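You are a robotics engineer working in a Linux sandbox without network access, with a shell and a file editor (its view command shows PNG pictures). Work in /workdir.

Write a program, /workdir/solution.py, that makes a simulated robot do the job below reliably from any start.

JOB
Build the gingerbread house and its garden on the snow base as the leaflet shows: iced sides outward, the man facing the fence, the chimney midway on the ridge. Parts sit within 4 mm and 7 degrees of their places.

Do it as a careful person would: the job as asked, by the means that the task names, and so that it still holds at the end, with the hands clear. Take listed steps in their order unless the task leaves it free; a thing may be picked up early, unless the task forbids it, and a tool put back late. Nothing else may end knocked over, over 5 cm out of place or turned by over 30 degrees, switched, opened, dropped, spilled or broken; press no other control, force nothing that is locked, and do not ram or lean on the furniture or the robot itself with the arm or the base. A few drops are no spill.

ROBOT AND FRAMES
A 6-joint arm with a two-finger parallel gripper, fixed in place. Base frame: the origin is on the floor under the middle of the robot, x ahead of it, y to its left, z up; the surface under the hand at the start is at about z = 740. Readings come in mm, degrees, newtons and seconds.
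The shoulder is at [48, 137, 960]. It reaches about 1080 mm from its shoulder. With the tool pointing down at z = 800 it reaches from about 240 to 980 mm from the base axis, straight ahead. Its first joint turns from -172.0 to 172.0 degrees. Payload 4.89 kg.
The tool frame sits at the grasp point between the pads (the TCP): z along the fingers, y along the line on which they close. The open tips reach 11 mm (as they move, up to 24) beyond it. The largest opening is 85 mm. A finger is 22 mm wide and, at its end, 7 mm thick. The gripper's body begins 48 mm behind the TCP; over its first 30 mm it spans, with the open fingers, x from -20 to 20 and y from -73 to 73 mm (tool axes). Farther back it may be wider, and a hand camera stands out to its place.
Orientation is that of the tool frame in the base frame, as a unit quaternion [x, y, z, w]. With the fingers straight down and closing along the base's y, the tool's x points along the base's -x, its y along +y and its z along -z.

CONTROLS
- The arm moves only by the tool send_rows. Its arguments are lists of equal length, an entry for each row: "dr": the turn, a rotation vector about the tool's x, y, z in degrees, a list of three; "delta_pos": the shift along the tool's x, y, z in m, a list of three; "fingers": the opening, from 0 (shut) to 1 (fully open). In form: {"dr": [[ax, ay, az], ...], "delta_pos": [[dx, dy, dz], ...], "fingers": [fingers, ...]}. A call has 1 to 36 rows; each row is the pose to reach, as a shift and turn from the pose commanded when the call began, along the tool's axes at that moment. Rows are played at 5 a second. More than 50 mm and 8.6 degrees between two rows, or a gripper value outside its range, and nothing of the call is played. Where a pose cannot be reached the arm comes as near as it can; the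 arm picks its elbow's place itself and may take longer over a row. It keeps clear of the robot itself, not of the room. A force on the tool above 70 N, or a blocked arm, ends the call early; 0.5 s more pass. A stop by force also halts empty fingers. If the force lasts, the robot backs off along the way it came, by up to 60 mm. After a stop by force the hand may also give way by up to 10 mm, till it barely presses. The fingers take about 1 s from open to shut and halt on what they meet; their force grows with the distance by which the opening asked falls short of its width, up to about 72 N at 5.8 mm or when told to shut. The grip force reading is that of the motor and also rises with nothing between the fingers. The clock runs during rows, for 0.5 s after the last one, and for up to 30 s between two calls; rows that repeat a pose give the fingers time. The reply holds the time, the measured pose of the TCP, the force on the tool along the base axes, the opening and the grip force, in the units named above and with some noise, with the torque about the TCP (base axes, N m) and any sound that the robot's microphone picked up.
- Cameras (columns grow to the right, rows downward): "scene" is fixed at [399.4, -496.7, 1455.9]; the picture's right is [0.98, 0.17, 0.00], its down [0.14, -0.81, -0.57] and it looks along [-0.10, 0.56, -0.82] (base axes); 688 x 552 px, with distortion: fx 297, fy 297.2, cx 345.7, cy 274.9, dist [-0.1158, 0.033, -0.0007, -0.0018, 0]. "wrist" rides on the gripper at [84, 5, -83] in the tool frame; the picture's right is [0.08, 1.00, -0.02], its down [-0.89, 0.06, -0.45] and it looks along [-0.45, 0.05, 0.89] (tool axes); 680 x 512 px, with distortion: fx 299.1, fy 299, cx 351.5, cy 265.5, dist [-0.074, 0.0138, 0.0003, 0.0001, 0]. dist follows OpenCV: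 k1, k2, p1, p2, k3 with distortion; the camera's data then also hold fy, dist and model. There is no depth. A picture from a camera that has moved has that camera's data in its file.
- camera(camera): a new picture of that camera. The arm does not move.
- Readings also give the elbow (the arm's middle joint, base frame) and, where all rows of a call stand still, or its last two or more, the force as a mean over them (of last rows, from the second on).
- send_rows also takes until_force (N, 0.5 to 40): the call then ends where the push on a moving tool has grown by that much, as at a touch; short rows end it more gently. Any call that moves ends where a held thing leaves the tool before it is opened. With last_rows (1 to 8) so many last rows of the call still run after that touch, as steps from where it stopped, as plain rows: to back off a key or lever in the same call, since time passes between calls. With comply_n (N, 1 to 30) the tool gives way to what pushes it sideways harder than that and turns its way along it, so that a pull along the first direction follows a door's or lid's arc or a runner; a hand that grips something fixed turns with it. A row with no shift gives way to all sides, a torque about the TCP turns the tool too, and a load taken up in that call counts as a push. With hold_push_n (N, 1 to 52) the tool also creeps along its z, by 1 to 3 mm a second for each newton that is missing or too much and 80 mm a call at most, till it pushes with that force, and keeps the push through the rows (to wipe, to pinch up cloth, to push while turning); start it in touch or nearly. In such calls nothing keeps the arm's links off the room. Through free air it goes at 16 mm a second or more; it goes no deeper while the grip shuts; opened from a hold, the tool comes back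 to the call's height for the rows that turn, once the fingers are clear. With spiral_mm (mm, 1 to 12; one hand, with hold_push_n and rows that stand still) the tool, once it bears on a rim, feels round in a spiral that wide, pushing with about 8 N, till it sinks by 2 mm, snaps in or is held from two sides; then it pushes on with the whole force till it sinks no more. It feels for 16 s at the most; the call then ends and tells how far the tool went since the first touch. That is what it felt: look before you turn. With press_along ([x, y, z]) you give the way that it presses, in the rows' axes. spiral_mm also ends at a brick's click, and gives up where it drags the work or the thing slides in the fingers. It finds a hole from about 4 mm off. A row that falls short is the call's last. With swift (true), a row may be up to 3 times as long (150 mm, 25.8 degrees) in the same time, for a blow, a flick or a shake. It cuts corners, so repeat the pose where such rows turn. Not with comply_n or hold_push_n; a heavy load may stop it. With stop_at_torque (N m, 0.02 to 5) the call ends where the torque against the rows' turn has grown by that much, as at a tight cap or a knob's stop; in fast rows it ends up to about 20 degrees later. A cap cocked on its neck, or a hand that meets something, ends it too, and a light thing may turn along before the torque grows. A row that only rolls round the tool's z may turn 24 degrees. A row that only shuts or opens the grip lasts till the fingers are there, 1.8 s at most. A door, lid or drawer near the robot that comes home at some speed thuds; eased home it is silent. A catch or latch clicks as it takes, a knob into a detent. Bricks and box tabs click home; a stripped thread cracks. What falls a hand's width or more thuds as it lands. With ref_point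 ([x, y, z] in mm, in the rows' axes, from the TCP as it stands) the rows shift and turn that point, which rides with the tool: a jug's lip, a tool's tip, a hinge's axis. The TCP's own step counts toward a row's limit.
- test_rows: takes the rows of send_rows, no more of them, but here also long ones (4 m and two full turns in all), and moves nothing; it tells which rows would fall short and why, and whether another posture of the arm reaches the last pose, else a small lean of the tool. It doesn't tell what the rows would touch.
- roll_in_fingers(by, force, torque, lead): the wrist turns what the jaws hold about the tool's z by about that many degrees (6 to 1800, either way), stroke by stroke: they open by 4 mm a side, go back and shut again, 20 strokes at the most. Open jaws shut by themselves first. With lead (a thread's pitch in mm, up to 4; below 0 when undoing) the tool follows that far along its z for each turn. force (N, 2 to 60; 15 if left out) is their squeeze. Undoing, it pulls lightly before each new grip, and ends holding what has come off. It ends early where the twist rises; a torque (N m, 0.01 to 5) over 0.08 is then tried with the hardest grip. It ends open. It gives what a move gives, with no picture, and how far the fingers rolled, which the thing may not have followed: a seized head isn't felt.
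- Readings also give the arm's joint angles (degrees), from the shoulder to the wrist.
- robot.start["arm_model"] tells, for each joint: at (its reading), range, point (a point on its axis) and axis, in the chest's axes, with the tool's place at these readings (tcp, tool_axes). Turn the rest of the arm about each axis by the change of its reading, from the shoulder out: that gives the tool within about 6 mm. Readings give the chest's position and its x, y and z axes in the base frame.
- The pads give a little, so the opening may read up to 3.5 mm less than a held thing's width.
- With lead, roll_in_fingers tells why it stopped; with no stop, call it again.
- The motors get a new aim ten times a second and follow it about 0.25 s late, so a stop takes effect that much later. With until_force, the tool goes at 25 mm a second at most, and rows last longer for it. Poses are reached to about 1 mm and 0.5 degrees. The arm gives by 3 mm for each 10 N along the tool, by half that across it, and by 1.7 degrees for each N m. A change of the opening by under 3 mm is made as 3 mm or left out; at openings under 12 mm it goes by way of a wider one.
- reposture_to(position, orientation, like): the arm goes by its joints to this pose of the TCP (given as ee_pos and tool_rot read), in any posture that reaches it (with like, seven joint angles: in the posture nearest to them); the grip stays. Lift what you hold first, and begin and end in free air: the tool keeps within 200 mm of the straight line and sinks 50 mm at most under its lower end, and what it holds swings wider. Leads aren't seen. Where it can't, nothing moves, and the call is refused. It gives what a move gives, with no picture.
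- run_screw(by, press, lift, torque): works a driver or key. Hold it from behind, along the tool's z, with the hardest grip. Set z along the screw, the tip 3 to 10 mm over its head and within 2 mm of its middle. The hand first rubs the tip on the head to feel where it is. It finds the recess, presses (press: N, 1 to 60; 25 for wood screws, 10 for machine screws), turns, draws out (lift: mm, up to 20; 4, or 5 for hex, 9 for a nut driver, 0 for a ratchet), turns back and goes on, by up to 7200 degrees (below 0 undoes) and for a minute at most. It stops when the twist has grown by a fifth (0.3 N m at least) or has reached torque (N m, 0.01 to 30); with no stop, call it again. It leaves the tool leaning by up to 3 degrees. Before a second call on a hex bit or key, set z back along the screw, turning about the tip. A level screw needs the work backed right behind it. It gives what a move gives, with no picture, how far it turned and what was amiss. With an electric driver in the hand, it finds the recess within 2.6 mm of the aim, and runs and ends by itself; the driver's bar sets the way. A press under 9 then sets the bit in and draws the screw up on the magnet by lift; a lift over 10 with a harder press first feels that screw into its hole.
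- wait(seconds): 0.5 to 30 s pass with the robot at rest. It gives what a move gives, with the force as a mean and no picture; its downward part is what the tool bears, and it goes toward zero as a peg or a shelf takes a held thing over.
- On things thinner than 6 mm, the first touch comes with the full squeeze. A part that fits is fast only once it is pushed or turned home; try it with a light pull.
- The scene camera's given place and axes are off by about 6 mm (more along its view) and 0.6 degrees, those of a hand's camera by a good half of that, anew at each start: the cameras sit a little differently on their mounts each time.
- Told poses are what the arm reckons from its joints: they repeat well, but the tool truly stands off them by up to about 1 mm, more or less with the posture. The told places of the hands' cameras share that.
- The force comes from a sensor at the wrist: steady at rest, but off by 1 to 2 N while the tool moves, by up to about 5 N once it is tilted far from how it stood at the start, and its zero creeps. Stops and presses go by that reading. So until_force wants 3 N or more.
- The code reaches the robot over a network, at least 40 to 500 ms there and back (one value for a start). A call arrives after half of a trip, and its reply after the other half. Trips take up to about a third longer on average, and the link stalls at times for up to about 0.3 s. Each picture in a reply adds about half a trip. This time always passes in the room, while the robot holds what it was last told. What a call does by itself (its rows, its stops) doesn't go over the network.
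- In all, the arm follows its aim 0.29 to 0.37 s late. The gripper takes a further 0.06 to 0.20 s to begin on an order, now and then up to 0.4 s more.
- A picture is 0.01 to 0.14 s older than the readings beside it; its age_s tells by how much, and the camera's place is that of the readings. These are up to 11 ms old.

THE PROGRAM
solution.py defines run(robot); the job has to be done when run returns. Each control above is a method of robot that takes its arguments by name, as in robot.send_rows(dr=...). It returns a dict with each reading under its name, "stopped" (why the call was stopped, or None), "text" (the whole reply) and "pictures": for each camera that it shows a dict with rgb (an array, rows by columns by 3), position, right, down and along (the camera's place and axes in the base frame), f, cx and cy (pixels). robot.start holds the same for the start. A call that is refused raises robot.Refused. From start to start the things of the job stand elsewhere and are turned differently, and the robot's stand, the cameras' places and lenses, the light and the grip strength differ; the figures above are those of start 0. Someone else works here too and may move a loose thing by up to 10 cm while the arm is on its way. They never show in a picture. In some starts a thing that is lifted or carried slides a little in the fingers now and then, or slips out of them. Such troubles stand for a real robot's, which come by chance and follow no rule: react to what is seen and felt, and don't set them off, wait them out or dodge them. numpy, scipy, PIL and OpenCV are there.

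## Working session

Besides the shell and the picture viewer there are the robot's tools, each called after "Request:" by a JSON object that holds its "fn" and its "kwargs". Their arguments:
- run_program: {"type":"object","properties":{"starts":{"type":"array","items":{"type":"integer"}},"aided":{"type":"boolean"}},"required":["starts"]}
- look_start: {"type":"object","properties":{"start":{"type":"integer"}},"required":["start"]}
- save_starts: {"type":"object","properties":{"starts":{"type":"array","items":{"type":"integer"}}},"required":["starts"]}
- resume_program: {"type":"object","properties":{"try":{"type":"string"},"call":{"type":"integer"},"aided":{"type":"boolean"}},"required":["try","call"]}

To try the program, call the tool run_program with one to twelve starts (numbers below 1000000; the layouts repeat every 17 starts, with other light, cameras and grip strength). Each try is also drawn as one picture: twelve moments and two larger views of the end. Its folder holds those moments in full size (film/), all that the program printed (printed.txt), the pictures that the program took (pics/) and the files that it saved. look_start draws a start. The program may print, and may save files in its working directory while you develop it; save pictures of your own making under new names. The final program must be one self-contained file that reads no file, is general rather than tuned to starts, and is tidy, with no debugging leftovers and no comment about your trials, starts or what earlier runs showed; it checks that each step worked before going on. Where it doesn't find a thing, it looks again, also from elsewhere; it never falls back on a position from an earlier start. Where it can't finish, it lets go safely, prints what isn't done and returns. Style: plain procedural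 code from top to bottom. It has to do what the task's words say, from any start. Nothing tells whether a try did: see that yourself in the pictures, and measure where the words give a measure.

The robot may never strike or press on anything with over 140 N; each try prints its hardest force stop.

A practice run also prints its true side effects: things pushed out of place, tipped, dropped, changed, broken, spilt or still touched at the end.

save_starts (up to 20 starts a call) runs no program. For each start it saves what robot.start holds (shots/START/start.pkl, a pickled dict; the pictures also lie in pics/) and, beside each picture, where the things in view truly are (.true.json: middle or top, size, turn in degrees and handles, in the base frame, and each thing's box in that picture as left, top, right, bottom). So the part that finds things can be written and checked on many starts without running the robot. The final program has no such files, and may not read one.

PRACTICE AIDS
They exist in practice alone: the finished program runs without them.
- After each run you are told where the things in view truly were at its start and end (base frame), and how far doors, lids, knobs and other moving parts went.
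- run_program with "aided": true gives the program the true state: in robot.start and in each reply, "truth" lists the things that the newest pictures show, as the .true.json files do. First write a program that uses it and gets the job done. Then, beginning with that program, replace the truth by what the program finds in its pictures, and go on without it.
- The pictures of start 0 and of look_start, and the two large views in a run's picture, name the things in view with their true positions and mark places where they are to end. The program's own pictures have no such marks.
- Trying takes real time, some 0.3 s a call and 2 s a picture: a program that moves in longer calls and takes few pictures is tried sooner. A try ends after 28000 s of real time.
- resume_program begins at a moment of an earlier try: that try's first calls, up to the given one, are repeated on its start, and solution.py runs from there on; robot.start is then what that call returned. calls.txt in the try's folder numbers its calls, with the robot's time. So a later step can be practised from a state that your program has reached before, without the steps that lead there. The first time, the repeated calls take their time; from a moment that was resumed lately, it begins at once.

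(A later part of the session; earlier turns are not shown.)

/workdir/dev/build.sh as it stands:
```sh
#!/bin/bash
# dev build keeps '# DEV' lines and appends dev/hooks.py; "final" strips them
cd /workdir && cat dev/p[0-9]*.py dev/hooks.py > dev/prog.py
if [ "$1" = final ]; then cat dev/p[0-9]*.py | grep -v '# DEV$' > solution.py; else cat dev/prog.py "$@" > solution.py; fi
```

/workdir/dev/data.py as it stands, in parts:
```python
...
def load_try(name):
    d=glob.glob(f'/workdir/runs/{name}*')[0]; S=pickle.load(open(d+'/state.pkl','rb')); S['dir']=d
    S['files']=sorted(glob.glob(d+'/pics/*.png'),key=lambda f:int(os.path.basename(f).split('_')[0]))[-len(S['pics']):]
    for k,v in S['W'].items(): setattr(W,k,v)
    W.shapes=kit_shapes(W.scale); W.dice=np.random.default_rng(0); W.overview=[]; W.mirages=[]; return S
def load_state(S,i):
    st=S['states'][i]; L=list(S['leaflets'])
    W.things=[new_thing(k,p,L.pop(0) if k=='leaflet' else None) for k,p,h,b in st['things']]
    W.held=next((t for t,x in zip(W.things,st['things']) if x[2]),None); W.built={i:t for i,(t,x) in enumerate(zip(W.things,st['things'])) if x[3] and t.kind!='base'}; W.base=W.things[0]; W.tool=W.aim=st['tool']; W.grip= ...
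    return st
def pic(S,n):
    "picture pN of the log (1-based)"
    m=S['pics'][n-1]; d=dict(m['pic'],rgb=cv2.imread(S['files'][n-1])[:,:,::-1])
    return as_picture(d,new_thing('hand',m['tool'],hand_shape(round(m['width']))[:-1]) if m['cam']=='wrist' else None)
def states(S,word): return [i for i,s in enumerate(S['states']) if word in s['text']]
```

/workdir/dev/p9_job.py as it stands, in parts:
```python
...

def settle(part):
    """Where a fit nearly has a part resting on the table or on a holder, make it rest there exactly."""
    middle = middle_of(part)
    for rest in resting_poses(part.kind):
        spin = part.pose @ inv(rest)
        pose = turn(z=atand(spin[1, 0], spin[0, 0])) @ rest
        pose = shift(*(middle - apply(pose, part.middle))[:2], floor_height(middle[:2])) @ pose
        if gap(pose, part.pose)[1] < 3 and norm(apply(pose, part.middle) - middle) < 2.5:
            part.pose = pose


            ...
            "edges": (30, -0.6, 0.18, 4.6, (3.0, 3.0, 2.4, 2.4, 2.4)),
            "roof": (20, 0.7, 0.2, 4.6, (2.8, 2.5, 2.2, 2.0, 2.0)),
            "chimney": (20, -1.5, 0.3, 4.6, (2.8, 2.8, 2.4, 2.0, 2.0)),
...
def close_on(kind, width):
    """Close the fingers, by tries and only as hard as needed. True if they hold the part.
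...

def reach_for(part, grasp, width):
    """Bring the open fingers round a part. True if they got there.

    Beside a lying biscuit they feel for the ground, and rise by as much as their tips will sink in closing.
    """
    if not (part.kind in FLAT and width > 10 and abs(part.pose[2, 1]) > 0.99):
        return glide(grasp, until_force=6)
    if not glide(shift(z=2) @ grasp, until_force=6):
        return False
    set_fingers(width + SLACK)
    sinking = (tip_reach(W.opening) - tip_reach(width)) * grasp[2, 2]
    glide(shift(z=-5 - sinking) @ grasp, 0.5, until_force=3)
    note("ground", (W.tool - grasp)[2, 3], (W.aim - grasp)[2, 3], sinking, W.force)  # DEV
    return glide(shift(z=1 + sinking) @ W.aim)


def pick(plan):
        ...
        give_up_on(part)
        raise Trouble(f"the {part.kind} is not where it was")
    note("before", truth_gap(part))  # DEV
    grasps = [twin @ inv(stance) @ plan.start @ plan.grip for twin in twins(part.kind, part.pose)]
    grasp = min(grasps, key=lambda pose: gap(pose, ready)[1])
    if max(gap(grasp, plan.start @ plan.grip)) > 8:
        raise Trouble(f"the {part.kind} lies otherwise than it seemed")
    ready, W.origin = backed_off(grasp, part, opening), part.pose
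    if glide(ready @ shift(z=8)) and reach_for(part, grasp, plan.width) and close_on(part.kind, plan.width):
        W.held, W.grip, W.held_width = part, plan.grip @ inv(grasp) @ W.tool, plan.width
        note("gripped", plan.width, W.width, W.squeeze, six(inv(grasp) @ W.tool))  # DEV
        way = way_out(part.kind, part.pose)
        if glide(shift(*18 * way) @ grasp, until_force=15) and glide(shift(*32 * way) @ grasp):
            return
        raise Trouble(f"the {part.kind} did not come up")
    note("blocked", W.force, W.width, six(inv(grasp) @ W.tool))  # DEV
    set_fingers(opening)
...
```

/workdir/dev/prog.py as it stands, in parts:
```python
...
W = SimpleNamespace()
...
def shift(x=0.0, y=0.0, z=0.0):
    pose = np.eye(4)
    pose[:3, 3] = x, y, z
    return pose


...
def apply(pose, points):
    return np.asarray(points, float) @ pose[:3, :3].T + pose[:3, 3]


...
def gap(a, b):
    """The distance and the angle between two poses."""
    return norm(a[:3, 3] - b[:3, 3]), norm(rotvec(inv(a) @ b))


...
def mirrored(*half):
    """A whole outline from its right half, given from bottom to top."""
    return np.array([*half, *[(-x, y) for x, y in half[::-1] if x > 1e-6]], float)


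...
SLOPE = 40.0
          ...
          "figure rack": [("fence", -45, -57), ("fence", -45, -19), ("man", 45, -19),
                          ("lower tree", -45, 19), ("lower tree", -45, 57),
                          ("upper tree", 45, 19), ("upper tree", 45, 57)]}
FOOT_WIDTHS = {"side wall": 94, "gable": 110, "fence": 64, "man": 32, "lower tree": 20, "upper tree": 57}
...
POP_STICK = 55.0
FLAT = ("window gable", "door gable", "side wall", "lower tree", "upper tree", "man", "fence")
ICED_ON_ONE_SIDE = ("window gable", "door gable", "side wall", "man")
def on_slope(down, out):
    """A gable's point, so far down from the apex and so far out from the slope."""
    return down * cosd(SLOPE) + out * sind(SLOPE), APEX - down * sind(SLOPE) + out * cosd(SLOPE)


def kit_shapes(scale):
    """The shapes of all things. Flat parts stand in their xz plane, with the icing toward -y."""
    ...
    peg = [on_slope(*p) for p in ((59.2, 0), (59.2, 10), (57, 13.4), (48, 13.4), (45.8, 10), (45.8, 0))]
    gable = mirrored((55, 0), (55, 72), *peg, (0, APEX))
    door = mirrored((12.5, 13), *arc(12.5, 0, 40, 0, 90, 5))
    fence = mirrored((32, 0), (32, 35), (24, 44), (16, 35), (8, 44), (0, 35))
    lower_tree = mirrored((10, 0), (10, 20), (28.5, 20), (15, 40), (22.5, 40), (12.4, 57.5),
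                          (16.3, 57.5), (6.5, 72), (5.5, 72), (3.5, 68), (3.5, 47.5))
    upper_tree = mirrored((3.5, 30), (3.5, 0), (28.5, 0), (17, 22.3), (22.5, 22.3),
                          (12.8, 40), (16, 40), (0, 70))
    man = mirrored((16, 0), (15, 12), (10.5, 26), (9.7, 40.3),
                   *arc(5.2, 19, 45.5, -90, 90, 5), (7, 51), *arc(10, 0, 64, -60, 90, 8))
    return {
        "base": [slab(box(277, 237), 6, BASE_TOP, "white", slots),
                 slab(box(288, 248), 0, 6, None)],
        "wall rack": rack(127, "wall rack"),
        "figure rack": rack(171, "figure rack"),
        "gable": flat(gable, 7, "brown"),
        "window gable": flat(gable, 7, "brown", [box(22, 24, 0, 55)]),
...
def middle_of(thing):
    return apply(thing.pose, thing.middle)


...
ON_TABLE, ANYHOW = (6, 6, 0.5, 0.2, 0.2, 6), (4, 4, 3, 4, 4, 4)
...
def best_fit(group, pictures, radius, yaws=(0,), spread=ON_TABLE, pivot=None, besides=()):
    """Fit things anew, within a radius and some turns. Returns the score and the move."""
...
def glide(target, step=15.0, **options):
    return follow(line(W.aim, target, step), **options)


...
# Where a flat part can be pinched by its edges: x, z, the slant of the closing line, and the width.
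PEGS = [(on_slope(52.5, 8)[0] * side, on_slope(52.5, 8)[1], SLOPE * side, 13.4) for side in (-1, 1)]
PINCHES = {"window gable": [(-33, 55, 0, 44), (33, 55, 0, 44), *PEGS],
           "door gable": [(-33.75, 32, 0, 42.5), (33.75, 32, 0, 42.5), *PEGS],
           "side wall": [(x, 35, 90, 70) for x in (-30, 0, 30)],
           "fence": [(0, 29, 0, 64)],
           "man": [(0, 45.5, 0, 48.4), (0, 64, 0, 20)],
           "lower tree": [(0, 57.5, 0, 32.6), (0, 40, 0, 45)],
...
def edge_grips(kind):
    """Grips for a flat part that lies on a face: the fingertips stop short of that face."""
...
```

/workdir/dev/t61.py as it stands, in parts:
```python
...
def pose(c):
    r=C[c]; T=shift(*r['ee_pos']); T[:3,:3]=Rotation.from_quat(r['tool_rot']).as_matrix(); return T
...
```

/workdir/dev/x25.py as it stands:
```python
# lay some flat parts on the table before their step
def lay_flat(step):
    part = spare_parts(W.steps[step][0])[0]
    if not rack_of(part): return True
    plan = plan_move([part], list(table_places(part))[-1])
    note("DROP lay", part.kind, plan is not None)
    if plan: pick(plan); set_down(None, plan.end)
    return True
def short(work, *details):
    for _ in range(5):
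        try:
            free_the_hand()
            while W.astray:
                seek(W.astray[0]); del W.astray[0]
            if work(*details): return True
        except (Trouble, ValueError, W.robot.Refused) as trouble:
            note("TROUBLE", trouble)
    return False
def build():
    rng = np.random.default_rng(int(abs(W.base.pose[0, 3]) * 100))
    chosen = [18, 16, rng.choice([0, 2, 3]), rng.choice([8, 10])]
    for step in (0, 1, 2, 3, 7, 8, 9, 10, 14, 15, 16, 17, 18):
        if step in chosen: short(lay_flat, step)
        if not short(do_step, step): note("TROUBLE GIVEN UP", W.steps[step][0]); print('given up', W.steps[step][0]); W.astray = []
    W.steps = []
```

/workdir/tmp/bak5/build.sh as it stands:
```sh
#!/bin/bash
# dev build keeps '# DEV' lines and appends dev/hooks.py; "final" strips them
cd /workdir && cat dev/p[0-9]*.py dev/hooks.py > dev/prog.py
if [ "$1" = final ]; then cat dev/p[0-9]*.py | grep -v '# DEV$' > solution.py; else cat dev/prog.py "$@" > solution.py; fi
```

View /workdir/tmp/a.png

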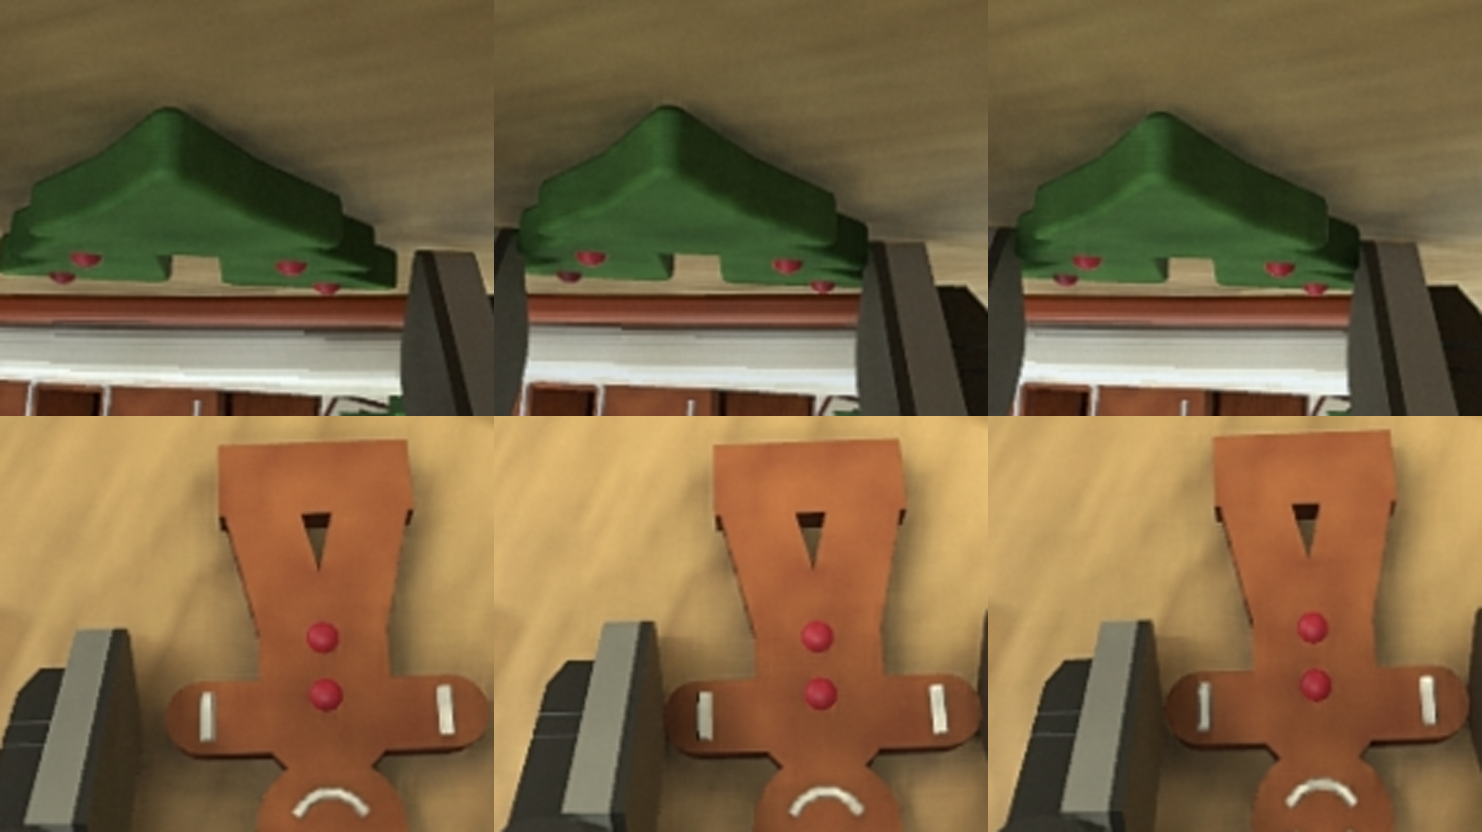

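```bash
cd /workdir && cat dev/ed.py | head -20; mkdir -p tmp/bak9 && cp dev/p[0-9]*.py tmp/bak9/ && python3 - <<'E'
import re
def sub(f,a,b):
    s=open(f).read(); assert s.count(a)==1,(f,a,s.count(a)); open(f,'w').write(s.replace(a,b))
P8='dev/p8_plan.py';P9='dev/p9_job.py';P2='dev/p2_shapes.py'
sub(P8,'''PEGS = [(on_slope(52.5, 8)[0] * side, on_slope(52.5, 8)[1], SLOPE * side, 13.4) for side in (-1, 1)]
''','')
sub(P8,'(33, 55, 0, 44), *PEGS]','(33, 55, 0, 44)]')
sub(P8,'(33.75, 32, 0, 42.5), *PEGS]','(33.75, 32, 0, 42.5)]')
sub(P8,'"man": [(0, 45.5, 0, 48.4), (0, 64, 0, 20)]','"man": [(0, 32, 0, 21.6), (0, 45.5, 0, 48.4), (0, 64, 0, 20)]')
sub(P2,'mirrored((16, 0), (15, 12), (10.5, 26), (9.7, 40.3),','mirrored((16, 0), (16, 12), (14.5, 12), (10, 33), (10, 40.3),')
E
dev/build.sh; cat dev/data.py | head -60; cd dev; python3 - <<'E'
from prog import *
for s in (0.93,1.06):
  W.scale=s; W.shapes=kit_shapes(s)
  for kind in ('man','window gable','door gable','upper tree','lower tree'):
    print(kind,[(round(c,1),round(w),round(float(t[2,2]),2)) for c,t,w in edge_grips(kind) if t[1,2]>0])
E
```

```text
def sub(p,a,b,cnt=1):
    s=open(p).read(); assert a in s,(p,a); open(p,'w').write(s.replace(a,b,cnt))
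def between(p,a,b,new):
    s=open(p).read(); i=s.index(a); j=s.index(b,i) if b else len(s); open(p,'w').write(s[:i]+new+s[j:])
import pickle,glob,numpy as np,cv2,sys
sys.path.insert(0,'/workdir'); sys.path.insert(0,'/workdir/dev')
from mont import mont
def surveys(sel=None,name='s*[yo]'):
    for f in sorted(glob.glob(f'/workdir/runs/*/{name}.pkl')):
        n=int(f.split('start')[1].split('/')[0])
        if sel and n not in sel: continue
        yield n,pickle.load(open(f,'rb'))
from prog import *
def pics_of(d,tag=None):
    return [as_picture(v['pic'],new_thing('hand',v['tool'],hand_shape(85)[:-1])) for v in d['views'] if tag in (None,v['tag'])]
def overlay(p,things,others=(),zoom=1,crop=None,col=(0,255,0)):
    im=cv2.resize(np.clip(p.rgb,0,255).astype(np.uint8)[:,:,::-1],None,fx=zoom,fy=zoom,interpolation=cv2.INTER_CUBIC)
    P,A,w=visible_edges(p,things,others); uv=(project(p,P)+.5)*zoom-.5
    for (u,v),ww in zip(uv,w): cv2.circle(im,(int(round(u)),int(round(v))),0 if zoom<2 else 1,col if ww>.26 else (255,200,0),-1)
    if crop:
        c=(uv.min(0)+uv.max(0))/2 if len(uv) else np.array([340,256])*zoom
        im=cv2.getRectSubPix(im,(crop,crop),(float(int(c[0])+.5),float(int(c[1])+.5)))
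    return im
NAMES={'snow base':'base','roof panel':'roof','lower tree half':'lower tree','upper tree half':'upper tree','biscuit fence':'fence','cake pop':'pop','gingerbread man':'man'}
def true_things(truth,table,s):
    out=[]
    for t in truth:
        k=NAMES.get(t['name'],t['name'])
        if k not in W.shapes: continue
        if k=='pop':
            pose=shift(*t['centre'])@turn(z=t['yaw'])@turn(x=t['tilt'])@shift(z=-33*s)
        else: pose=shift(*t['centre'][:2],table+(0 if k in('base','roof') else 4*s))@turn(z=t['yaw'])
        out.append(new_thing(k,pose))
    return out
CAL=pickle.load(open('/workdir/tmp/cal.pkl','rb'))
def setup(n):
    W.mirages=[]
    b,s,me=CAL[n]; W.mount_error=me; W.scale=s; W.table=b[2,3]; W.shapes=kit_shapes(s); W.base=new_thing('base',b)
def world(n):
    setup(n); T,W.clutter=pickle.load(open(f'/workdir/tmp/world{n}.pkl','rb')); W.things=[new_thing(*t) for t in T]; W.base=W.things[0]; W.held=None
np.set_printoptions(precision=2,suppress=True,linewidth=200)
import json,os
def load_try(name):
    d=glob.glob(f'/workdir/runs/{name}*')[0]; S=pickle.load(open(d+'/state.pkl','rb')); S['dir']=d
    S['files']=sorted(glob.glob(d+'/pics/*.png'),key=lambda f:int(os.path.basename(f).split('_')[0]))[-len(S['pics']):]
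    for k,v in S['W'].items(): setattr(W,k,v)
    W.shapes=kit_shapes(W.scale); W.dice=np.random.default_rng(0); W.overview=[]; W.mirages=[]; return S
def load_state(S,i):
    st=S['states'][i]; L=list(S['leaflets'])
    W.things=[new_thing(k,p,L.pop(0) if k=='leaflet' else None) for k,p,h,b in st['things']]
    W.held=next((t for t,x in zip(W.things,st['things']) if x[2]),None); W.built={i:t for i,(t,x) in enumerate(zip(W.things,st['things'])) if x[3] and t.kind!='base'}; W.base=W.things[0]; W.tool=W.aim=st['tool']; W.grip=st['grip']
    return st
def pic(S,n):
    "picture pN of the log (1-based)"
    m=S['pics'][n-1]; d=dict(m['pic'],rgb=cv2.imread(S['files'][n-1])[:,:,::-1])
    return as_picture(d,new_thing('hand',m['tool'],hand_shape(round(m['width']))[:-1]) if m['cam']=='wrist' else None)
def states(S,word): return [i for i,s in enumerate(S['states']) if word in s['text']]
man [(np.float64(8.2), 20, -0.71), (np.float64(8.2), 20, -0.5), (np.float64(8.2), 20, 0.71), (np.float64(10.2), 45, -0.87), (np.float64(8.2), 45, -0.71), (np.float64(8.2), 45, -0.5), (np.float64(8.2), 45, -0.0), (np.float64(8.2), 45, 0.5), (np.float64(8.2), 45, 0.71), (np.float64(11.4), 19, -0.87), (np.float64(9.4), 19, -0.71), (np.float64(9.4), 19, -0.5), (np.float64(9.4), 19, -0.0), (np.float64(9.4), 19, 0.5), (np.float64(9.4), 19, 0.71)]
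window gable [(np.float64(10.8), 41, -0.87), (np.float64(8.8), 41, -0.71), (np.float64(8.8), 41, -0.5), (np.float64(8.8), 41, 0.5), (np.float64(8.8), 41, 0.71), (np.float64(10.8), 41, -0.87), (np.float64(8.8), 41, -0.71), (np.float64(8.8), 41, -0.5), (np.float64(8.8), 41, 0.5), (np.float64(8.8), 41, 0.71)]
door gable [(np.float64(11.0), 40, -0.87), (np.float64(9.0), 40, -0.71), (np.float64(9.0), 40, -0.5), (np.float64(9.0), 40, -0.0), (np.float64(9.0), 40, 0.5), (np.float64(9.0), 40, 0.71), (np.float64(11.0), 40, -0.87), (np.float64(9.0), 40, -0.71), (np.float64(9.0), 40, -0.5), (np.float64(9.0), 40, -0.0), (np.float64(9.0), 40, 0.5), (np.float64(9.0), 40, 0.71)]
upper tree [(np.float64(10.2), 30, -0.87), (np.float64(8.2), 30, -0.71), (np.float64(8.2), 30, -0.5), (np.float64(8.2), 30, 0.5), (np.float64(8.2), 30, 0.71), (np.float64(10.3), 42, -0.87), (np.float64(8.3), 42, -0.71), (np.float64(8.3), 42, -0.5), (np.float64(8.3), 42, -0.0), (np.float64(8.3), 42, 0.5), (np.float64(8.3), 42, 0.71)]
lower tree [(np.float64(10.7), 30, -0.87), (np.float64(8.7), 30, -0.71), (np.float64(8.7), 30, -0.5), (np.float64(8.7), 30, 0.5), (np.float64(8.7), 30, 0.71), (np.float64(10.1), 42, -0.87), (np.float64(8.1), 42, -0.71), (np.float64(8.1), 42, -0.5), (np.float64(8.1), 42, -0.0), (np.float64(8.1), 42, 0.5), (np.float64(8.1), 42, 0.71)]
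man [(np.float64(8.2), 23, -0.71), (np.float64(8.2), 23, -0.5), (np.float64(8.2), 23, 0.71), (np.float64(10.2), 51, -0.87), (np.float64(8.2), 51, -0.71), (np.float64(8.2), 51, -0.5), (np.float64(8.2), 51, -0.0), (np.float64(8.2), 51, 0.5), (np.float64(8.2), 51, 0.71), (np.float64(11.4), 21, -0.87), (np.float64(9.4), 21, -0.71), (np.float64(9.4), 21, -0.5), (np.float64(9.4), 21, -0.0), (np.float64(9.4), 21, 0.5), (np.float64(9.4), 21, 0.71)]
window gable [(np.float64(10.8), 47, -0.87), (np.float64(8.8), 47, -0.71), (np.float64(8.8), 47, -0.5), (np.float64(8.8), 47, -0.0), (np.float64(8.8), 47, 0.5), (np.float64(8.8), 47, 0.71), (np.float64(10.8), 47, -0.87), (np.float64(8.8), 47, -0.71), (np.float64(8.8), 47, -0.5), (np.float64(8.8), 47, -0.0), (np.float64(8.8), 47, 0.5), (np.float64(8.8), 47, 0.71)]
door gable [(np.float64(11.0), 45, -0.87), (np.float64(9.0), 45, -0.71), (np.float64(9.0), 45, -0.5), (np.float64(9.0), 45, -0.0), (np.float64(9.0), 45, 0.5), (np.float64(9.0), 45, 0.71), (np.float64(11.0), 45, -0.87), (np.float64(9.0), 45, -0.71), (np.float64(9.0), 45, -0.5), (np.float64(9.0), 45, -0.0), (np.float64(9.0), 45, 0.5), (np.float64(9.0), 45, 0.71)]
upper tree [(np.float64(10.2), 34, -0.87), (np.float64(8.2), 34, -0.71), (np.float64(8.2), 34, -0.5), (np.float64(8.2), 34, 0.5), (np.float64(8.2), 34, 0.71), (np.float64(10.3), 48, -0.87), (np.float64(8.3), 48, -0.71), (np.float64(8.3), 48, -0.5), (np.float64(8.3), 48, -0.0), (np.float64(8.3), 48, 0.5), (np.float64(8.3), 48, 0.71)]
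lower tree [(np.float64(10.7), 35, -0.87), (np.float64(8.7), 35, -0.71), (np.float64(8.7), 35, -0.5), (np.float64(8.7), 35, 0.5), (np.float64(8.7), 35, 0.71), (np.float64(10.1), 48, -0.87), (np.float64(8.1), 48, -0.71), (np.float64(8.1), 48, -0.5), (np.float64(8.1), 48, -0.0), (np.float64(8.1), 48, 0.5), (np.float64(8.1), 48, 0.71)]
```

```bash
cd /workdir && python3 - <<'E'
def sub(f,a,b):
    s=open(f).read(); assert s.count(a)==1,(f,a,s.count(a)); open(f,'w').write(s.replace(a,b))
P8='dev/p8_plan.py';P9='dev/p9_job.py'
sub(P8,'(0, 32, 0, 21.6), (0, 45.5, 0, 48.4), (0, 64, 0, 20)','(0, 32, 0, 21.6), (0, 64, 0, 20)')
sub(P9,'''            "roof": (20,''','''            "lying": (9, 0.0, 0.45, 3.6, (2.2, 1.6, 1.2, 1.2, 1.2)),
            "roof": (20,''')
sub(P9,'''def reach_for(part, grasp, width):
    """Bring the open fingers round a part. True if they got there.

    Beside a lying biscuit they feel for the ground, and rise by as much as their tips will sink in closing.
    """
    if not (part.kind in FLAT and width > 10 and abs(part.pose[2, 1]) > 0.99):
        return glide(grasp, until_force=6)
''','''def take_hold(part, grasp, width):
    """Bring the open fingers round a part and close them. True if they hold it.

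    Beside a lying biscuit they feel for the ground, and rise by as much as their tips will sink in closing.
    """
    if not (part.kind in FLAT and width > 10 and abs(part.pose[2, 1]) > 0.99):
        return glide(grasp, until_force=6) and close_on(part.kind, width)
''')
sub(P9,'''    return glide(shift(z=1 + sinking) @ W.aim)
''','''    return glide(shift(z=0.7 + sinking) @ W.aim) and close_on("lying", width)
''')
sub(P9,'reach_for(part, grasp, plan.width) and close_on(part.kind, plan.width):','take_hold(part, grasp, plan.width):')
E
dev/build.sh; cd dev; cat > t72.py <<'E'
from data import *
for name,c in (('051_start299','c907'),('051_start299','c1012'),('051_start300','c1148'),('051_start300','c1253'),('051_start298','c1115'),('051_start304','c951')):
    S=load_try(name); i=[k for k in states(S,'check man') if S['states'][k]['text'].startswith(c)][0]
    st=load_state(S,i); part=[t for t in W.things if t.kind=='man'][0]; n=st['pics']
    a=np.degrees(np.arccos(abs(part.pose[2,1])))
    sc,mv=best_fit([part],[pic(S,n-1),pic(S,n)],4,(0,),ANYHOW)
    print(name,c,'before %.1f'%a,'score %.2f'%sc,'tilt %.1f'%np.degrees(np.arccos(abs((mv@part.pose)[2,1]))),'mid',apply(mv@part.pose,part.middle)-middle_of(part),st['text'][:70])
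E
python3 t72.py
```

```text
051_start299 c907 before 0.0 score 0.49 tilt 3.1 mid [0.98 0.28 1.07] c907 p197 t1835 check man 0.49 [-1.2 -5.3 0.3 -5.8 0.4 0.8]
051_start299 c1012 before 0.0 score 0.49 tilt 2.4 mid [1.06 0.33 2.32] c1012 p215 t2029 check man 0.49 [-1.1 -5.6 0.2 -6.0 0.1 0.3]
051_start300 c1148 before 0.0 score 0.62 tilt 4.1 mid [ 0.82 -0.02  1.07] c1148 p256 t2536 check man 0.64 [0.9 -6.5 0.5 -6.6 0.0 1.2]
051_start300 c1253 before 0.0 score 0.61 tilt 4.7 mid [ 0.57 -0.08  1.09] c1253 p274 t2732 check man 0.63 [0.9 -6.7 0.4 -6.8 -0.3 1.3]
051_start298 c1115 before 0.0 score 0.55 tilt 1.9 mid [ 0.32 -0.06  1.25] c1115 p287 t2252 check man 0.53 [0.6 -0.8 0.0 1.6 -0.3 0.9]
051_start304 c951 before 0.0 score 0.51 tilt 0.7 mid [0.29 0.05 1.12] c951 p220 t1832 check man 0.50 [0.6 -2.3 0.0 -1.1 -0.5 0.6]
```

```bash
cd /workdir && python3 - <<'E'
def sub(f,a,b):
    s=open(f).read(); assert s.count(a)==1,(f,a,s.count(a)); open(f,'w').write(s.replace(a,b))
P9='dev/p9_job.py'
sub(P9,'''        if gap(pose, part.pose)[1] < 3 and norm''','''        if gap(pose, part.pose)[1] < (6 if lies_flat(part) else 3) and norm''')
sub(P9,'''def settle(part):''','''def lies_flat(part):
    return part.kind in FLAT and abs(part.pose[2, 1]) > 0.99


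def settle(part):''')
sub(P9,'if not (part.kind in FLAT and width > 10 and abs(part.pose[2, 1]) > 0.99):','if width < 10 or not lies_flat(part):')
s=open('dev/x25.py').read()
s=s.replace("chosen = [18, 16, rng.choice([0, 2, 3]), rng.choice([8, 10])]","chosen = [18, 16, rng.choice([0, 3]), 8, 10, 2]").replace("10, 14, 15, 16","10, 16")
open('dev/x27.py','w').write(s)
E
dev/build.sh dev/x27.py; python3 -c "import ast;ast.parse(open('solution.py').read())"
```

```text
(no output)
```

Request:
{"fn": "run_program", "kwargs": {"starts": [296,298,299,300,301,304], "aided": true}}

```text
start 296: the program ran to its end; ended at 2516 s after 1103 calls; force stops 0; side effects: none; picture: runs/054_start296/film.png
truly, at the start (base frame, mm): snow base middle [618.0, 459.0, 748.0], turned -99.0 degrees; window gable middle [677.0, 766.0, 802.0], turned 110.0 degrees; door gable middle [713.0, 778.0, 802.0], turned 110.0 degrees; side wall middle [641.0, 753.0, 778.0], turned 110.0 degrees; roof panel middle [288.0, 652.0, 750.0], turned -83.0 degrees; lower tree half middle [750.0, 219.0, 779.0], turned 106.0 degrees; upper tree half middle [774.0, 133.0, 778.0], turned -74.0 degrees; biscuit fence middle [677.0, 198.0, 765.0], turned 106.0 degrees; cake pop middle [368.0, 522.0, 747.0], turned 33.0 degrees; side wall middle [606.0, 740.0, 778.0], turned 110.0 degrees; roof panel middle [521.0, 140.0, 750.0], turned 180.0 degrees; lower tree half middle [713.0, 209.0, 779.0], turned 106.0 degrees; upper tree half middle [738.0, 122.0, 778.0], turned -74.0 degrees; biscuit fence middle [641.0, 188.0, 765.0], turned 106.0 degrees; cake pop middle [408.0, 368.0, 747.0], turned 13.0 degrees; gingerbread man middle [701.0, 112.0, 780.0], turned 106.0 degrees
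truly, at the end (base frame, mm): snow base middle [618.0, 461.0, 748.0], turned -99.0 degrees; window gable middle [720.0, 445.0, 804.0], turned 81.0 degrees; door gable middle [611.0, 462.0, 804.0], turned -99.0 degrees; side wall middle [658.0, 403.0, 780.0], turned -9.0 degrees; roof panel middle [288.0, 652.0, 750.0], turned -83.0 degrees; lower tree half middle [682.0, 560.0, 781.0], turned 81.0 degrees; upper tree half middle [649.0, 348.0, 798.0], turned 171.0 degrees; biscuit fence middle [527.0, 534.0, 767.0], turned 81.0 degrees; cake pop middle [368.0, 522.0, 747.0], turned 33.0 degrees; side wall middle [674.0, 504.0, 780.0], turned 171.0 degrees; roof panel middle [521.0, 140.0, 750.0], turned 180.0 degrees; lower tree half middle [649.0, 348.0, 781.0], turned -99.0 degrees; upper tree half middle [681.0, 559.0, 798.0], turned -9.0 degrees; biscuit fence middle [509.0, 420.0, 767.0], turned -99.0 degrees; cake pop middle [408.0, 368.0, 747.0], turned 13.0 degrees; gingerbread man middle [553.0, 382.0, 782.0], turned -99.0 degrees
The house and its garden are built.
real 2144 cpu 258 troubles 2

start 298: the program ran to its end; ended at 2252 s after 1195 calls; force stops 0; side effects: none; picture: runs/054_start298/film.png
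truly, at the start (base frame, mm): snow base middle [691.0, 259.0, 741.0], turned -78.0 degrees; window gable middle [831.0, 504.0, 792.0], turned 56.0 degrees; door gable middle [801.0, 524.0, 792.0], turned 56.0 degrees; side wall middle [771.0, 543.0, 769.0], turned 56.0 degrees; roof panel middle [604.0, 485.0, 743.0], turned -110.0 degrees; lower tree half middle [812.0, 16.0, 770.0], turned 92.0 degrees; upper tree half middle [814.0, -69.0, 769.0], turned -88.0 degrees; biscuit fence middle [740.0, 14.0, 757.0], turned 92.0 degrees; cake pop middle [881.0, -160.0, 740.0], turned 90.0 degrees; side wall middle [742.0, 563.0, 769.0], turned -124.0 degrees; roof panel middle [594.0, -129.0, 743.0], turned 103.0 degrees; lower tree half middle [776.0, 15.0, 770.0], turned 92.0 degrees; upper tree half middle [779.0, -70.0, 769.0], turned -88.0 degrees; biscuit fence middle [704.0, 13.0, 757.0], turned 92.0 degrees; cake pop middle [826.0, -189.0, 740.0], turned -152.0 degrees; gingerbread man middle [743.0, -71.0, 771.0], turned 92.0 degrees
truly, at the end (base frame, mm): snow base middle [688.0, 260.0, 741.0], turned -78.0 degrees; window gable middle [783.0, 281.0, 794.0], turned 102.0 degrees; door gable middle [682.0, 259.0, 794.0], turned -78.0 degrees; side wall middle [743.0, 223.0, 771.0], turned 12.0 degrees; roof panel middle [604.0, 485.0, 743.0], turned -110.0 degrees; lower tree half middle [711.0, 369.0, 772.0], turned 102.0 degrees; upper tree half middle [755.0, 171.0, 788.0], turned 13.0 degrees; biscuit fence middle [583.0, 293.0, 759.0], turned 102.0 degrees; cake pop middle [881.0, -160.0, 740.0], turned 90.0 degrees; side wall middle [722.0, 318.0, 771.0], turned -168.0 degrees; roof panel middle [594.0, -129.0, 743.0], turned 103.0 degrees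; lower tree half middle [755.0, 171.0, 772.0], turned 102.0 degrees; upper tree half middle [711.0, 369.0, 788.0], turned 12.0 degrees; biscuit fence middle [606.0, 187.0, 759.0], turned 102.0 degrees; cake pop middle [826.0, -189.0, 740.0], turned -152.0 degrees; gingerbread man middle [658.0, 169.0, 773.0], turned -78.0 degrees
The house and its garden are built.
real 2004 cpu 211 troubles 2

start 299: the program ran to its end; ended at 2596 s after 1178 calls; force stops 0; side effects: pressed on deep table with the arm or base; picture: runs/054_start299/film.png
truly, at the start (base frame, mm): snow base middle [522.0, 331.0, 744.0], turned -108.0 degrees; window gable middle [847.0, 530.0, 795.0], turned 82.0 degrees; door gable middle [811.0, 535.0, 795.0], turned 82.0 degrees; side wall middle [775.0, 540.0, 773.0], turned 82.0 degrees; roof panel middle [473.0, 601.0, 746.0], turned 64.0 degrees; lower tree half middle [824.0, 70.0, 774.0], turned 75.0 degrees; upper tree half middle [801.0, -12.0, 773.0], turned -105.0 degrees; biscuit fence middle [754.0, 89.0, 760.0], turned 75.0 degrees; cake pop middle [651.0, -131.0, 743.0], turned 53.0 degrees; side wall middle [740.0, 545.0, 773.0], turned 82.0 degrees; roof panel middle [594.0, 15.0, 746.0], turned -103.0 degrees; lower tree half middle [789.0, 80.0, 774.0], turned 75.0 degrees; upper tree half middle [766.0, -2.0, 773.0], turned -105.0 degrees; biscuit fence middle [720.0, 99.0, 760.0], turned 75.0 degrees; cake pop middle [426.0, 48.0, 743.0], turned 147.0 degrees; gingerbread man middle [732.0, 7.0, 774.0], turned 75.0 degrees
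truly, at the end (base frame, mm): snow base middle [522.0, 331.0, 744.0], turned -108.0 degrees; window gable middle [615.0, 300.0, 797.0], turned 72.0 degrees; door gable middle [750.0, 274.0, 746.0], turned 72.0 degrees; side wall middle [756.0, 285.0, 739.0], turned 64.0 degrees; roof panel middle [473.0, 601.0, 746.0], turned 64.0 degrees; lower tree half middle [533.0, 219.0, 775.0], turned 72.0 degrees; upper tree half middle [533.0, 219.0, 792.0], turned 161.0 degrees; biscuit fence middle [448.0, 414.0, 762.0], turned 72.0 degrees; cake pop middle [651.0, -131.0, 743.0], turned 53.0 degrees; side wall middle [581.0, 363.0, 774.0], turned 162.0 degrees; roof panel middle [594.0, 15.0, 746.0], turned -103.0 degrees; lower tree half middle [598.0, 414.0, 775.0], turned 72.0 degrees; upper tree half middle [598.0, 414.0, 792.0], turned -18.0 degrees; biscuit fence middle [413.0, 309.0, 762.0], turned -109.0 degrees; cake pop middle [426.0, 48.0, 743.0], turned 147.0 degrees; gingerbread man middle [449.0, 267.0, 776.0], turned -108.0 degrees
given up side wall
PRESS 65 N 524
PRESS 72 N 526
PRESS 661 N 615
given up door gable
The house and its garden are built.
real 2283 cpu 313 troubles 9

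start 300: the program ran to its end; ended at 2242 s after 1011 calls; force stops 0; side effects: none; picture: runs/054_start300/film.png
truly, at the start (base frame, mm): snow base middle [629.0, 275.0, 746.0], turned -81.0 degrees; window gable middle [748.0, 543.0, 801.0], turned 91.0 degrees; door gable middle [709.0, 542.0, 801.0], turned 91.0 degrees; side wall middle [670.0, 541.0, 777.0], turned 91.0 degrees; roof panel middle [474.0, 597.0, 748.0], turned 101.0 degrees; lower tree half middle [751.0, 65.0, 778.0], turned 96.0 degrees; upper tree half middle [761.0, -27.0, 777.0], turned -84.0 degrees; biscuit fence middle [673.0, 57.0, 763.0], turned 96.0 degrees; cake pop middle [889.0, -111.0, 744.0], turned -152.0 degrees; side wall middle [631.0, 541.0, 777.0], turned 91.0 degrees; roof panel middle [407.0, -17.0, 748.0], turned -5.0 degrees; lower tree half middle [712.0, 61.0, 778.0], turned 96.0 degrees; upper tree half middle [722.0, -32.0, 777.0], turned -84.0 degrees; biscuit fence middle [634.0, 53.0, 763.0], turned 96.0 degrees; cake pop middle [711.0, -171.0, 744.0], turned 170.0 degrees; gingerbread man middle [683.0, -36.0, 779.0], turned 96.0 degrees
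truly, at the end (base frame, mm): snow base middle [627.0, 283.0, 746.0], turned -82.0 degrees; window gable middle [732.0, 298.0, 804.0], turned 98.0 degrees; door gable middle [620.0, 282.0, 804.0], turned -82.0 degrees; side wall middle [683.0, 237.0, 779.0], turned 8.0 degrees; roof panel middle [474.0, 597.0, 748.0], turned 101.0 degrees; lower tree half middle [692.0, 181.0, 780.0], turned -81.0 degrees; upper tree half middle [659.0, 401.0, 797.0], turned -172.0 degrees; biscuit fence middle [513.0, 327.0, 765.0], turned 98.0 degrees; cake pop middle [889.0, -111.0, 744.0], turned -152.0 degrees; side wall middle [668.0, 343.0, 779.0], turned -172.0 degrees; roof panel middle [407.0, -17.0, 748.0], turned -5.0 degrees; lower tree half middle [659.0, 401.0, 780.0], turned 98.0 degrees; upper tree half middle [692.0, 181.0, 797.0], turned 9.0 degrees; biscuit fence middle [531.0, 209.0, 765.0], turned 98.0 degrees; cake pop middle [711.0, -171.0, 744.0], turned 170.0 degrees; gingerbread man middle [587.0, 186.0, 781.0], turned -82.0 degrees
The house and its garden are built.
real 1887 cpu 216 troubles 0

start 301: the program ran to its end; ended at 2221 s after 1150 calls; force stops 0; side effects: none; picture: runs/054_start301/film.png
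truly, at the start (base frame, mm): snow base middle [762.0, 134.0, 740.0], turned -91.0 degrees; window gable middle [889.0, 421.0, 792.0], turned 86.0 degrees; door gable middle [852.0, 424.0, 792.0], turned 86.0 degrees; side wall middle [816.0, 427.0, 769.0], turned 86.0 degrees; roof panel middle [590.0, 347.0, 742.0], turned -118.0 degrees; lower tree half middle [838.0, -115.0, 770.0], turned -109.0 degrees; upper tree half middle [814.0, -198.0, 769.0], turned -107.0 degrees; biscuit fence middle [769.0, -94.0, 756.0], turned 73.0 degrees; cake pop middle [607.0, -168.0, 739.0], turned 155.0 degrees; side wall middle [780.0, 429.0, 769.0], turned 86.0 degrees; roof panel middle [549.0, 17.0, 742.0], turned 164.0 degrees; lower tree half middle [804.0, -105.0, 770.0], turned 73.0 degrees; upper tree half middle [779.0, -187.0, 769.0], turned -107.0 degrees; biscuit fence middle [734.0, -84.0, 756.0], turned 73.0 degrees; cake pop middle [722.0, -326.0, 739.0], turned 86.0 degrees; gingerbread man middle [744.0, -177.0, 771.0], turned 73.0 degrees
truly, at the end (base frame, mm): snow base middle [762.0, 134.0, 740.0], turned -91.0 degrees; window gable middle [860.0, 132.0, 794.0], turned 89.0 degrees; door gable middle [755.0, 134.0, 794.0], turned -91.0 degrees; side wall middle [807.0, 83.0, 771.0], turned -1.0 degrees; roof panel middle [590.0, 347.0, 742.0], turned -118.0 degrees; lower tree half middle [806.0, 30.0, 772.0], turned -91.0 degrees; upper tree half middle [806.0, 29.0, 788.0], turned -1.0 degrees; biscuit fence middle [663.0, 80.0, 758.0], turned 89.0 degrees; cake pop middle [607.0, -168.0, 739.0], turned 155.0 degrees; side wall middle [809.0, 182.0, 771.0], turned 179.0 degrees; roof panel middle [549.0, 17.0, 742.0], turned 164.0 degrees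; lower tree half middle [810.0, 236.0, 772.0], turned 89.0 degrees; upper tree half middle [810.0, 236.0, 788.0], turned 0.0 degrees; biscuit fence middle [665.0, 192.0, 758.0], turned 89.0 degrees; cake pop middle [722.0, -326.0, 739.0], turned 86.0 degrees; gingerbread man middle [711.0, 51.0, 773.0], turned -92.0 degrees
The house and its garden are built.
real 1918 cpu 196 troubles 1

start 304: the program ran to its end; ended at 2785 s after 1404 calls; force stops 0; side effects: none; picture: runs/054_start304/film.png
truly, at the start (base frame, mm): snow base middle [729.0, 337.0, 754.0], turned -74.0 degrees; window gable middle [789.0, 606.0, 811.0], turned 93.0 degrees; door gable middle [829.0, 608.0, 811.0], turned 93.0 degrees; side wall middle [749.0, 604.0, 786.0], turned 93.0 degrees; roof panel middle [611.0, 593.0, 756.0], turned -99.0 degrees; lower tree half middle [868.0, 119.0, 787.0], turned -84.0 degrees; upper tree half middle [875.0, 24.0, 786.0], turned -86.0 degrees; biscuit fence middle [788.0, 113.0, 772.0], turned 94.0 degrees; cake pop middle [712.0, -77.0, 753.0], turned 67.0 degrees; side wall middle [709.0, 602.0, 786.0], turned 93.0 degrees; roof panel middle [504.0, 72.0, 756.0], turned 28.0 degrees; lower tree half middle [828.0, 116.0, 787.0], turned 94.0 degrees; upper tree half middle [835.0, 21.0, 786.0], turned -86.0 degrees; biscuit fence middle [748.0, 110.0, 772.0], turned 94.0 degrees; cake pop middle [655.0, -21.0, 753.0], turned 101.0 degrees; gingerbread man middle [795.0, 18.0, 788.0], turned 94.0 degrees
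truly, at the end (base frame, mm): snow base middle [728.0, 337.0, 754.0], turned -74.0 degrees; window gable middle [834.0, 367.0, 814.0], turned 106.0 degrees; door gable middle [721.0, 336.0, 814.0], turned -74.0 degrees; side wall middle [479.0, 282.0, 748.0], turned -153.0 degrees; roof panel middle [611.0, 593.0, 756.0], turned -99.0 degrees; lower tree half middle [809.0, 241.0, 789.0], turned 106.0 degrees; upper tree half middle [747.0, 462.0, 807.0], turned -164.0 degrees; biscuit fence middle [641.0, 249.0, 774.0], turned -74.0 degrees; cake pop middle [712.0, -77.0, 753.0], turned 67.0 degrees; side wall middle [762.0, 404.0, 788.0], turned -164.0 degrees; roof panel middle [504.0, 72.0, 756.0], turned 28.0 degrees; lower tree half middle [747.0, 461.0, 789.0], turned 106.0 degrees; upper tree half middle [809.0, 241.0, 807.0], turned -164.0 degrees; biscuit fence middle [607.0, 367.0, 774.0], turned 106.0 degrees; cake pop middle [655.0, -21.0, 753.0], turned 101.0 degrees; gingerbread man middle [701.0, 233.0, 790.0], turned -75.0 degrees
given up side wall
The house and its garden are built.
real 2445 cpu 423 troubles 7
```

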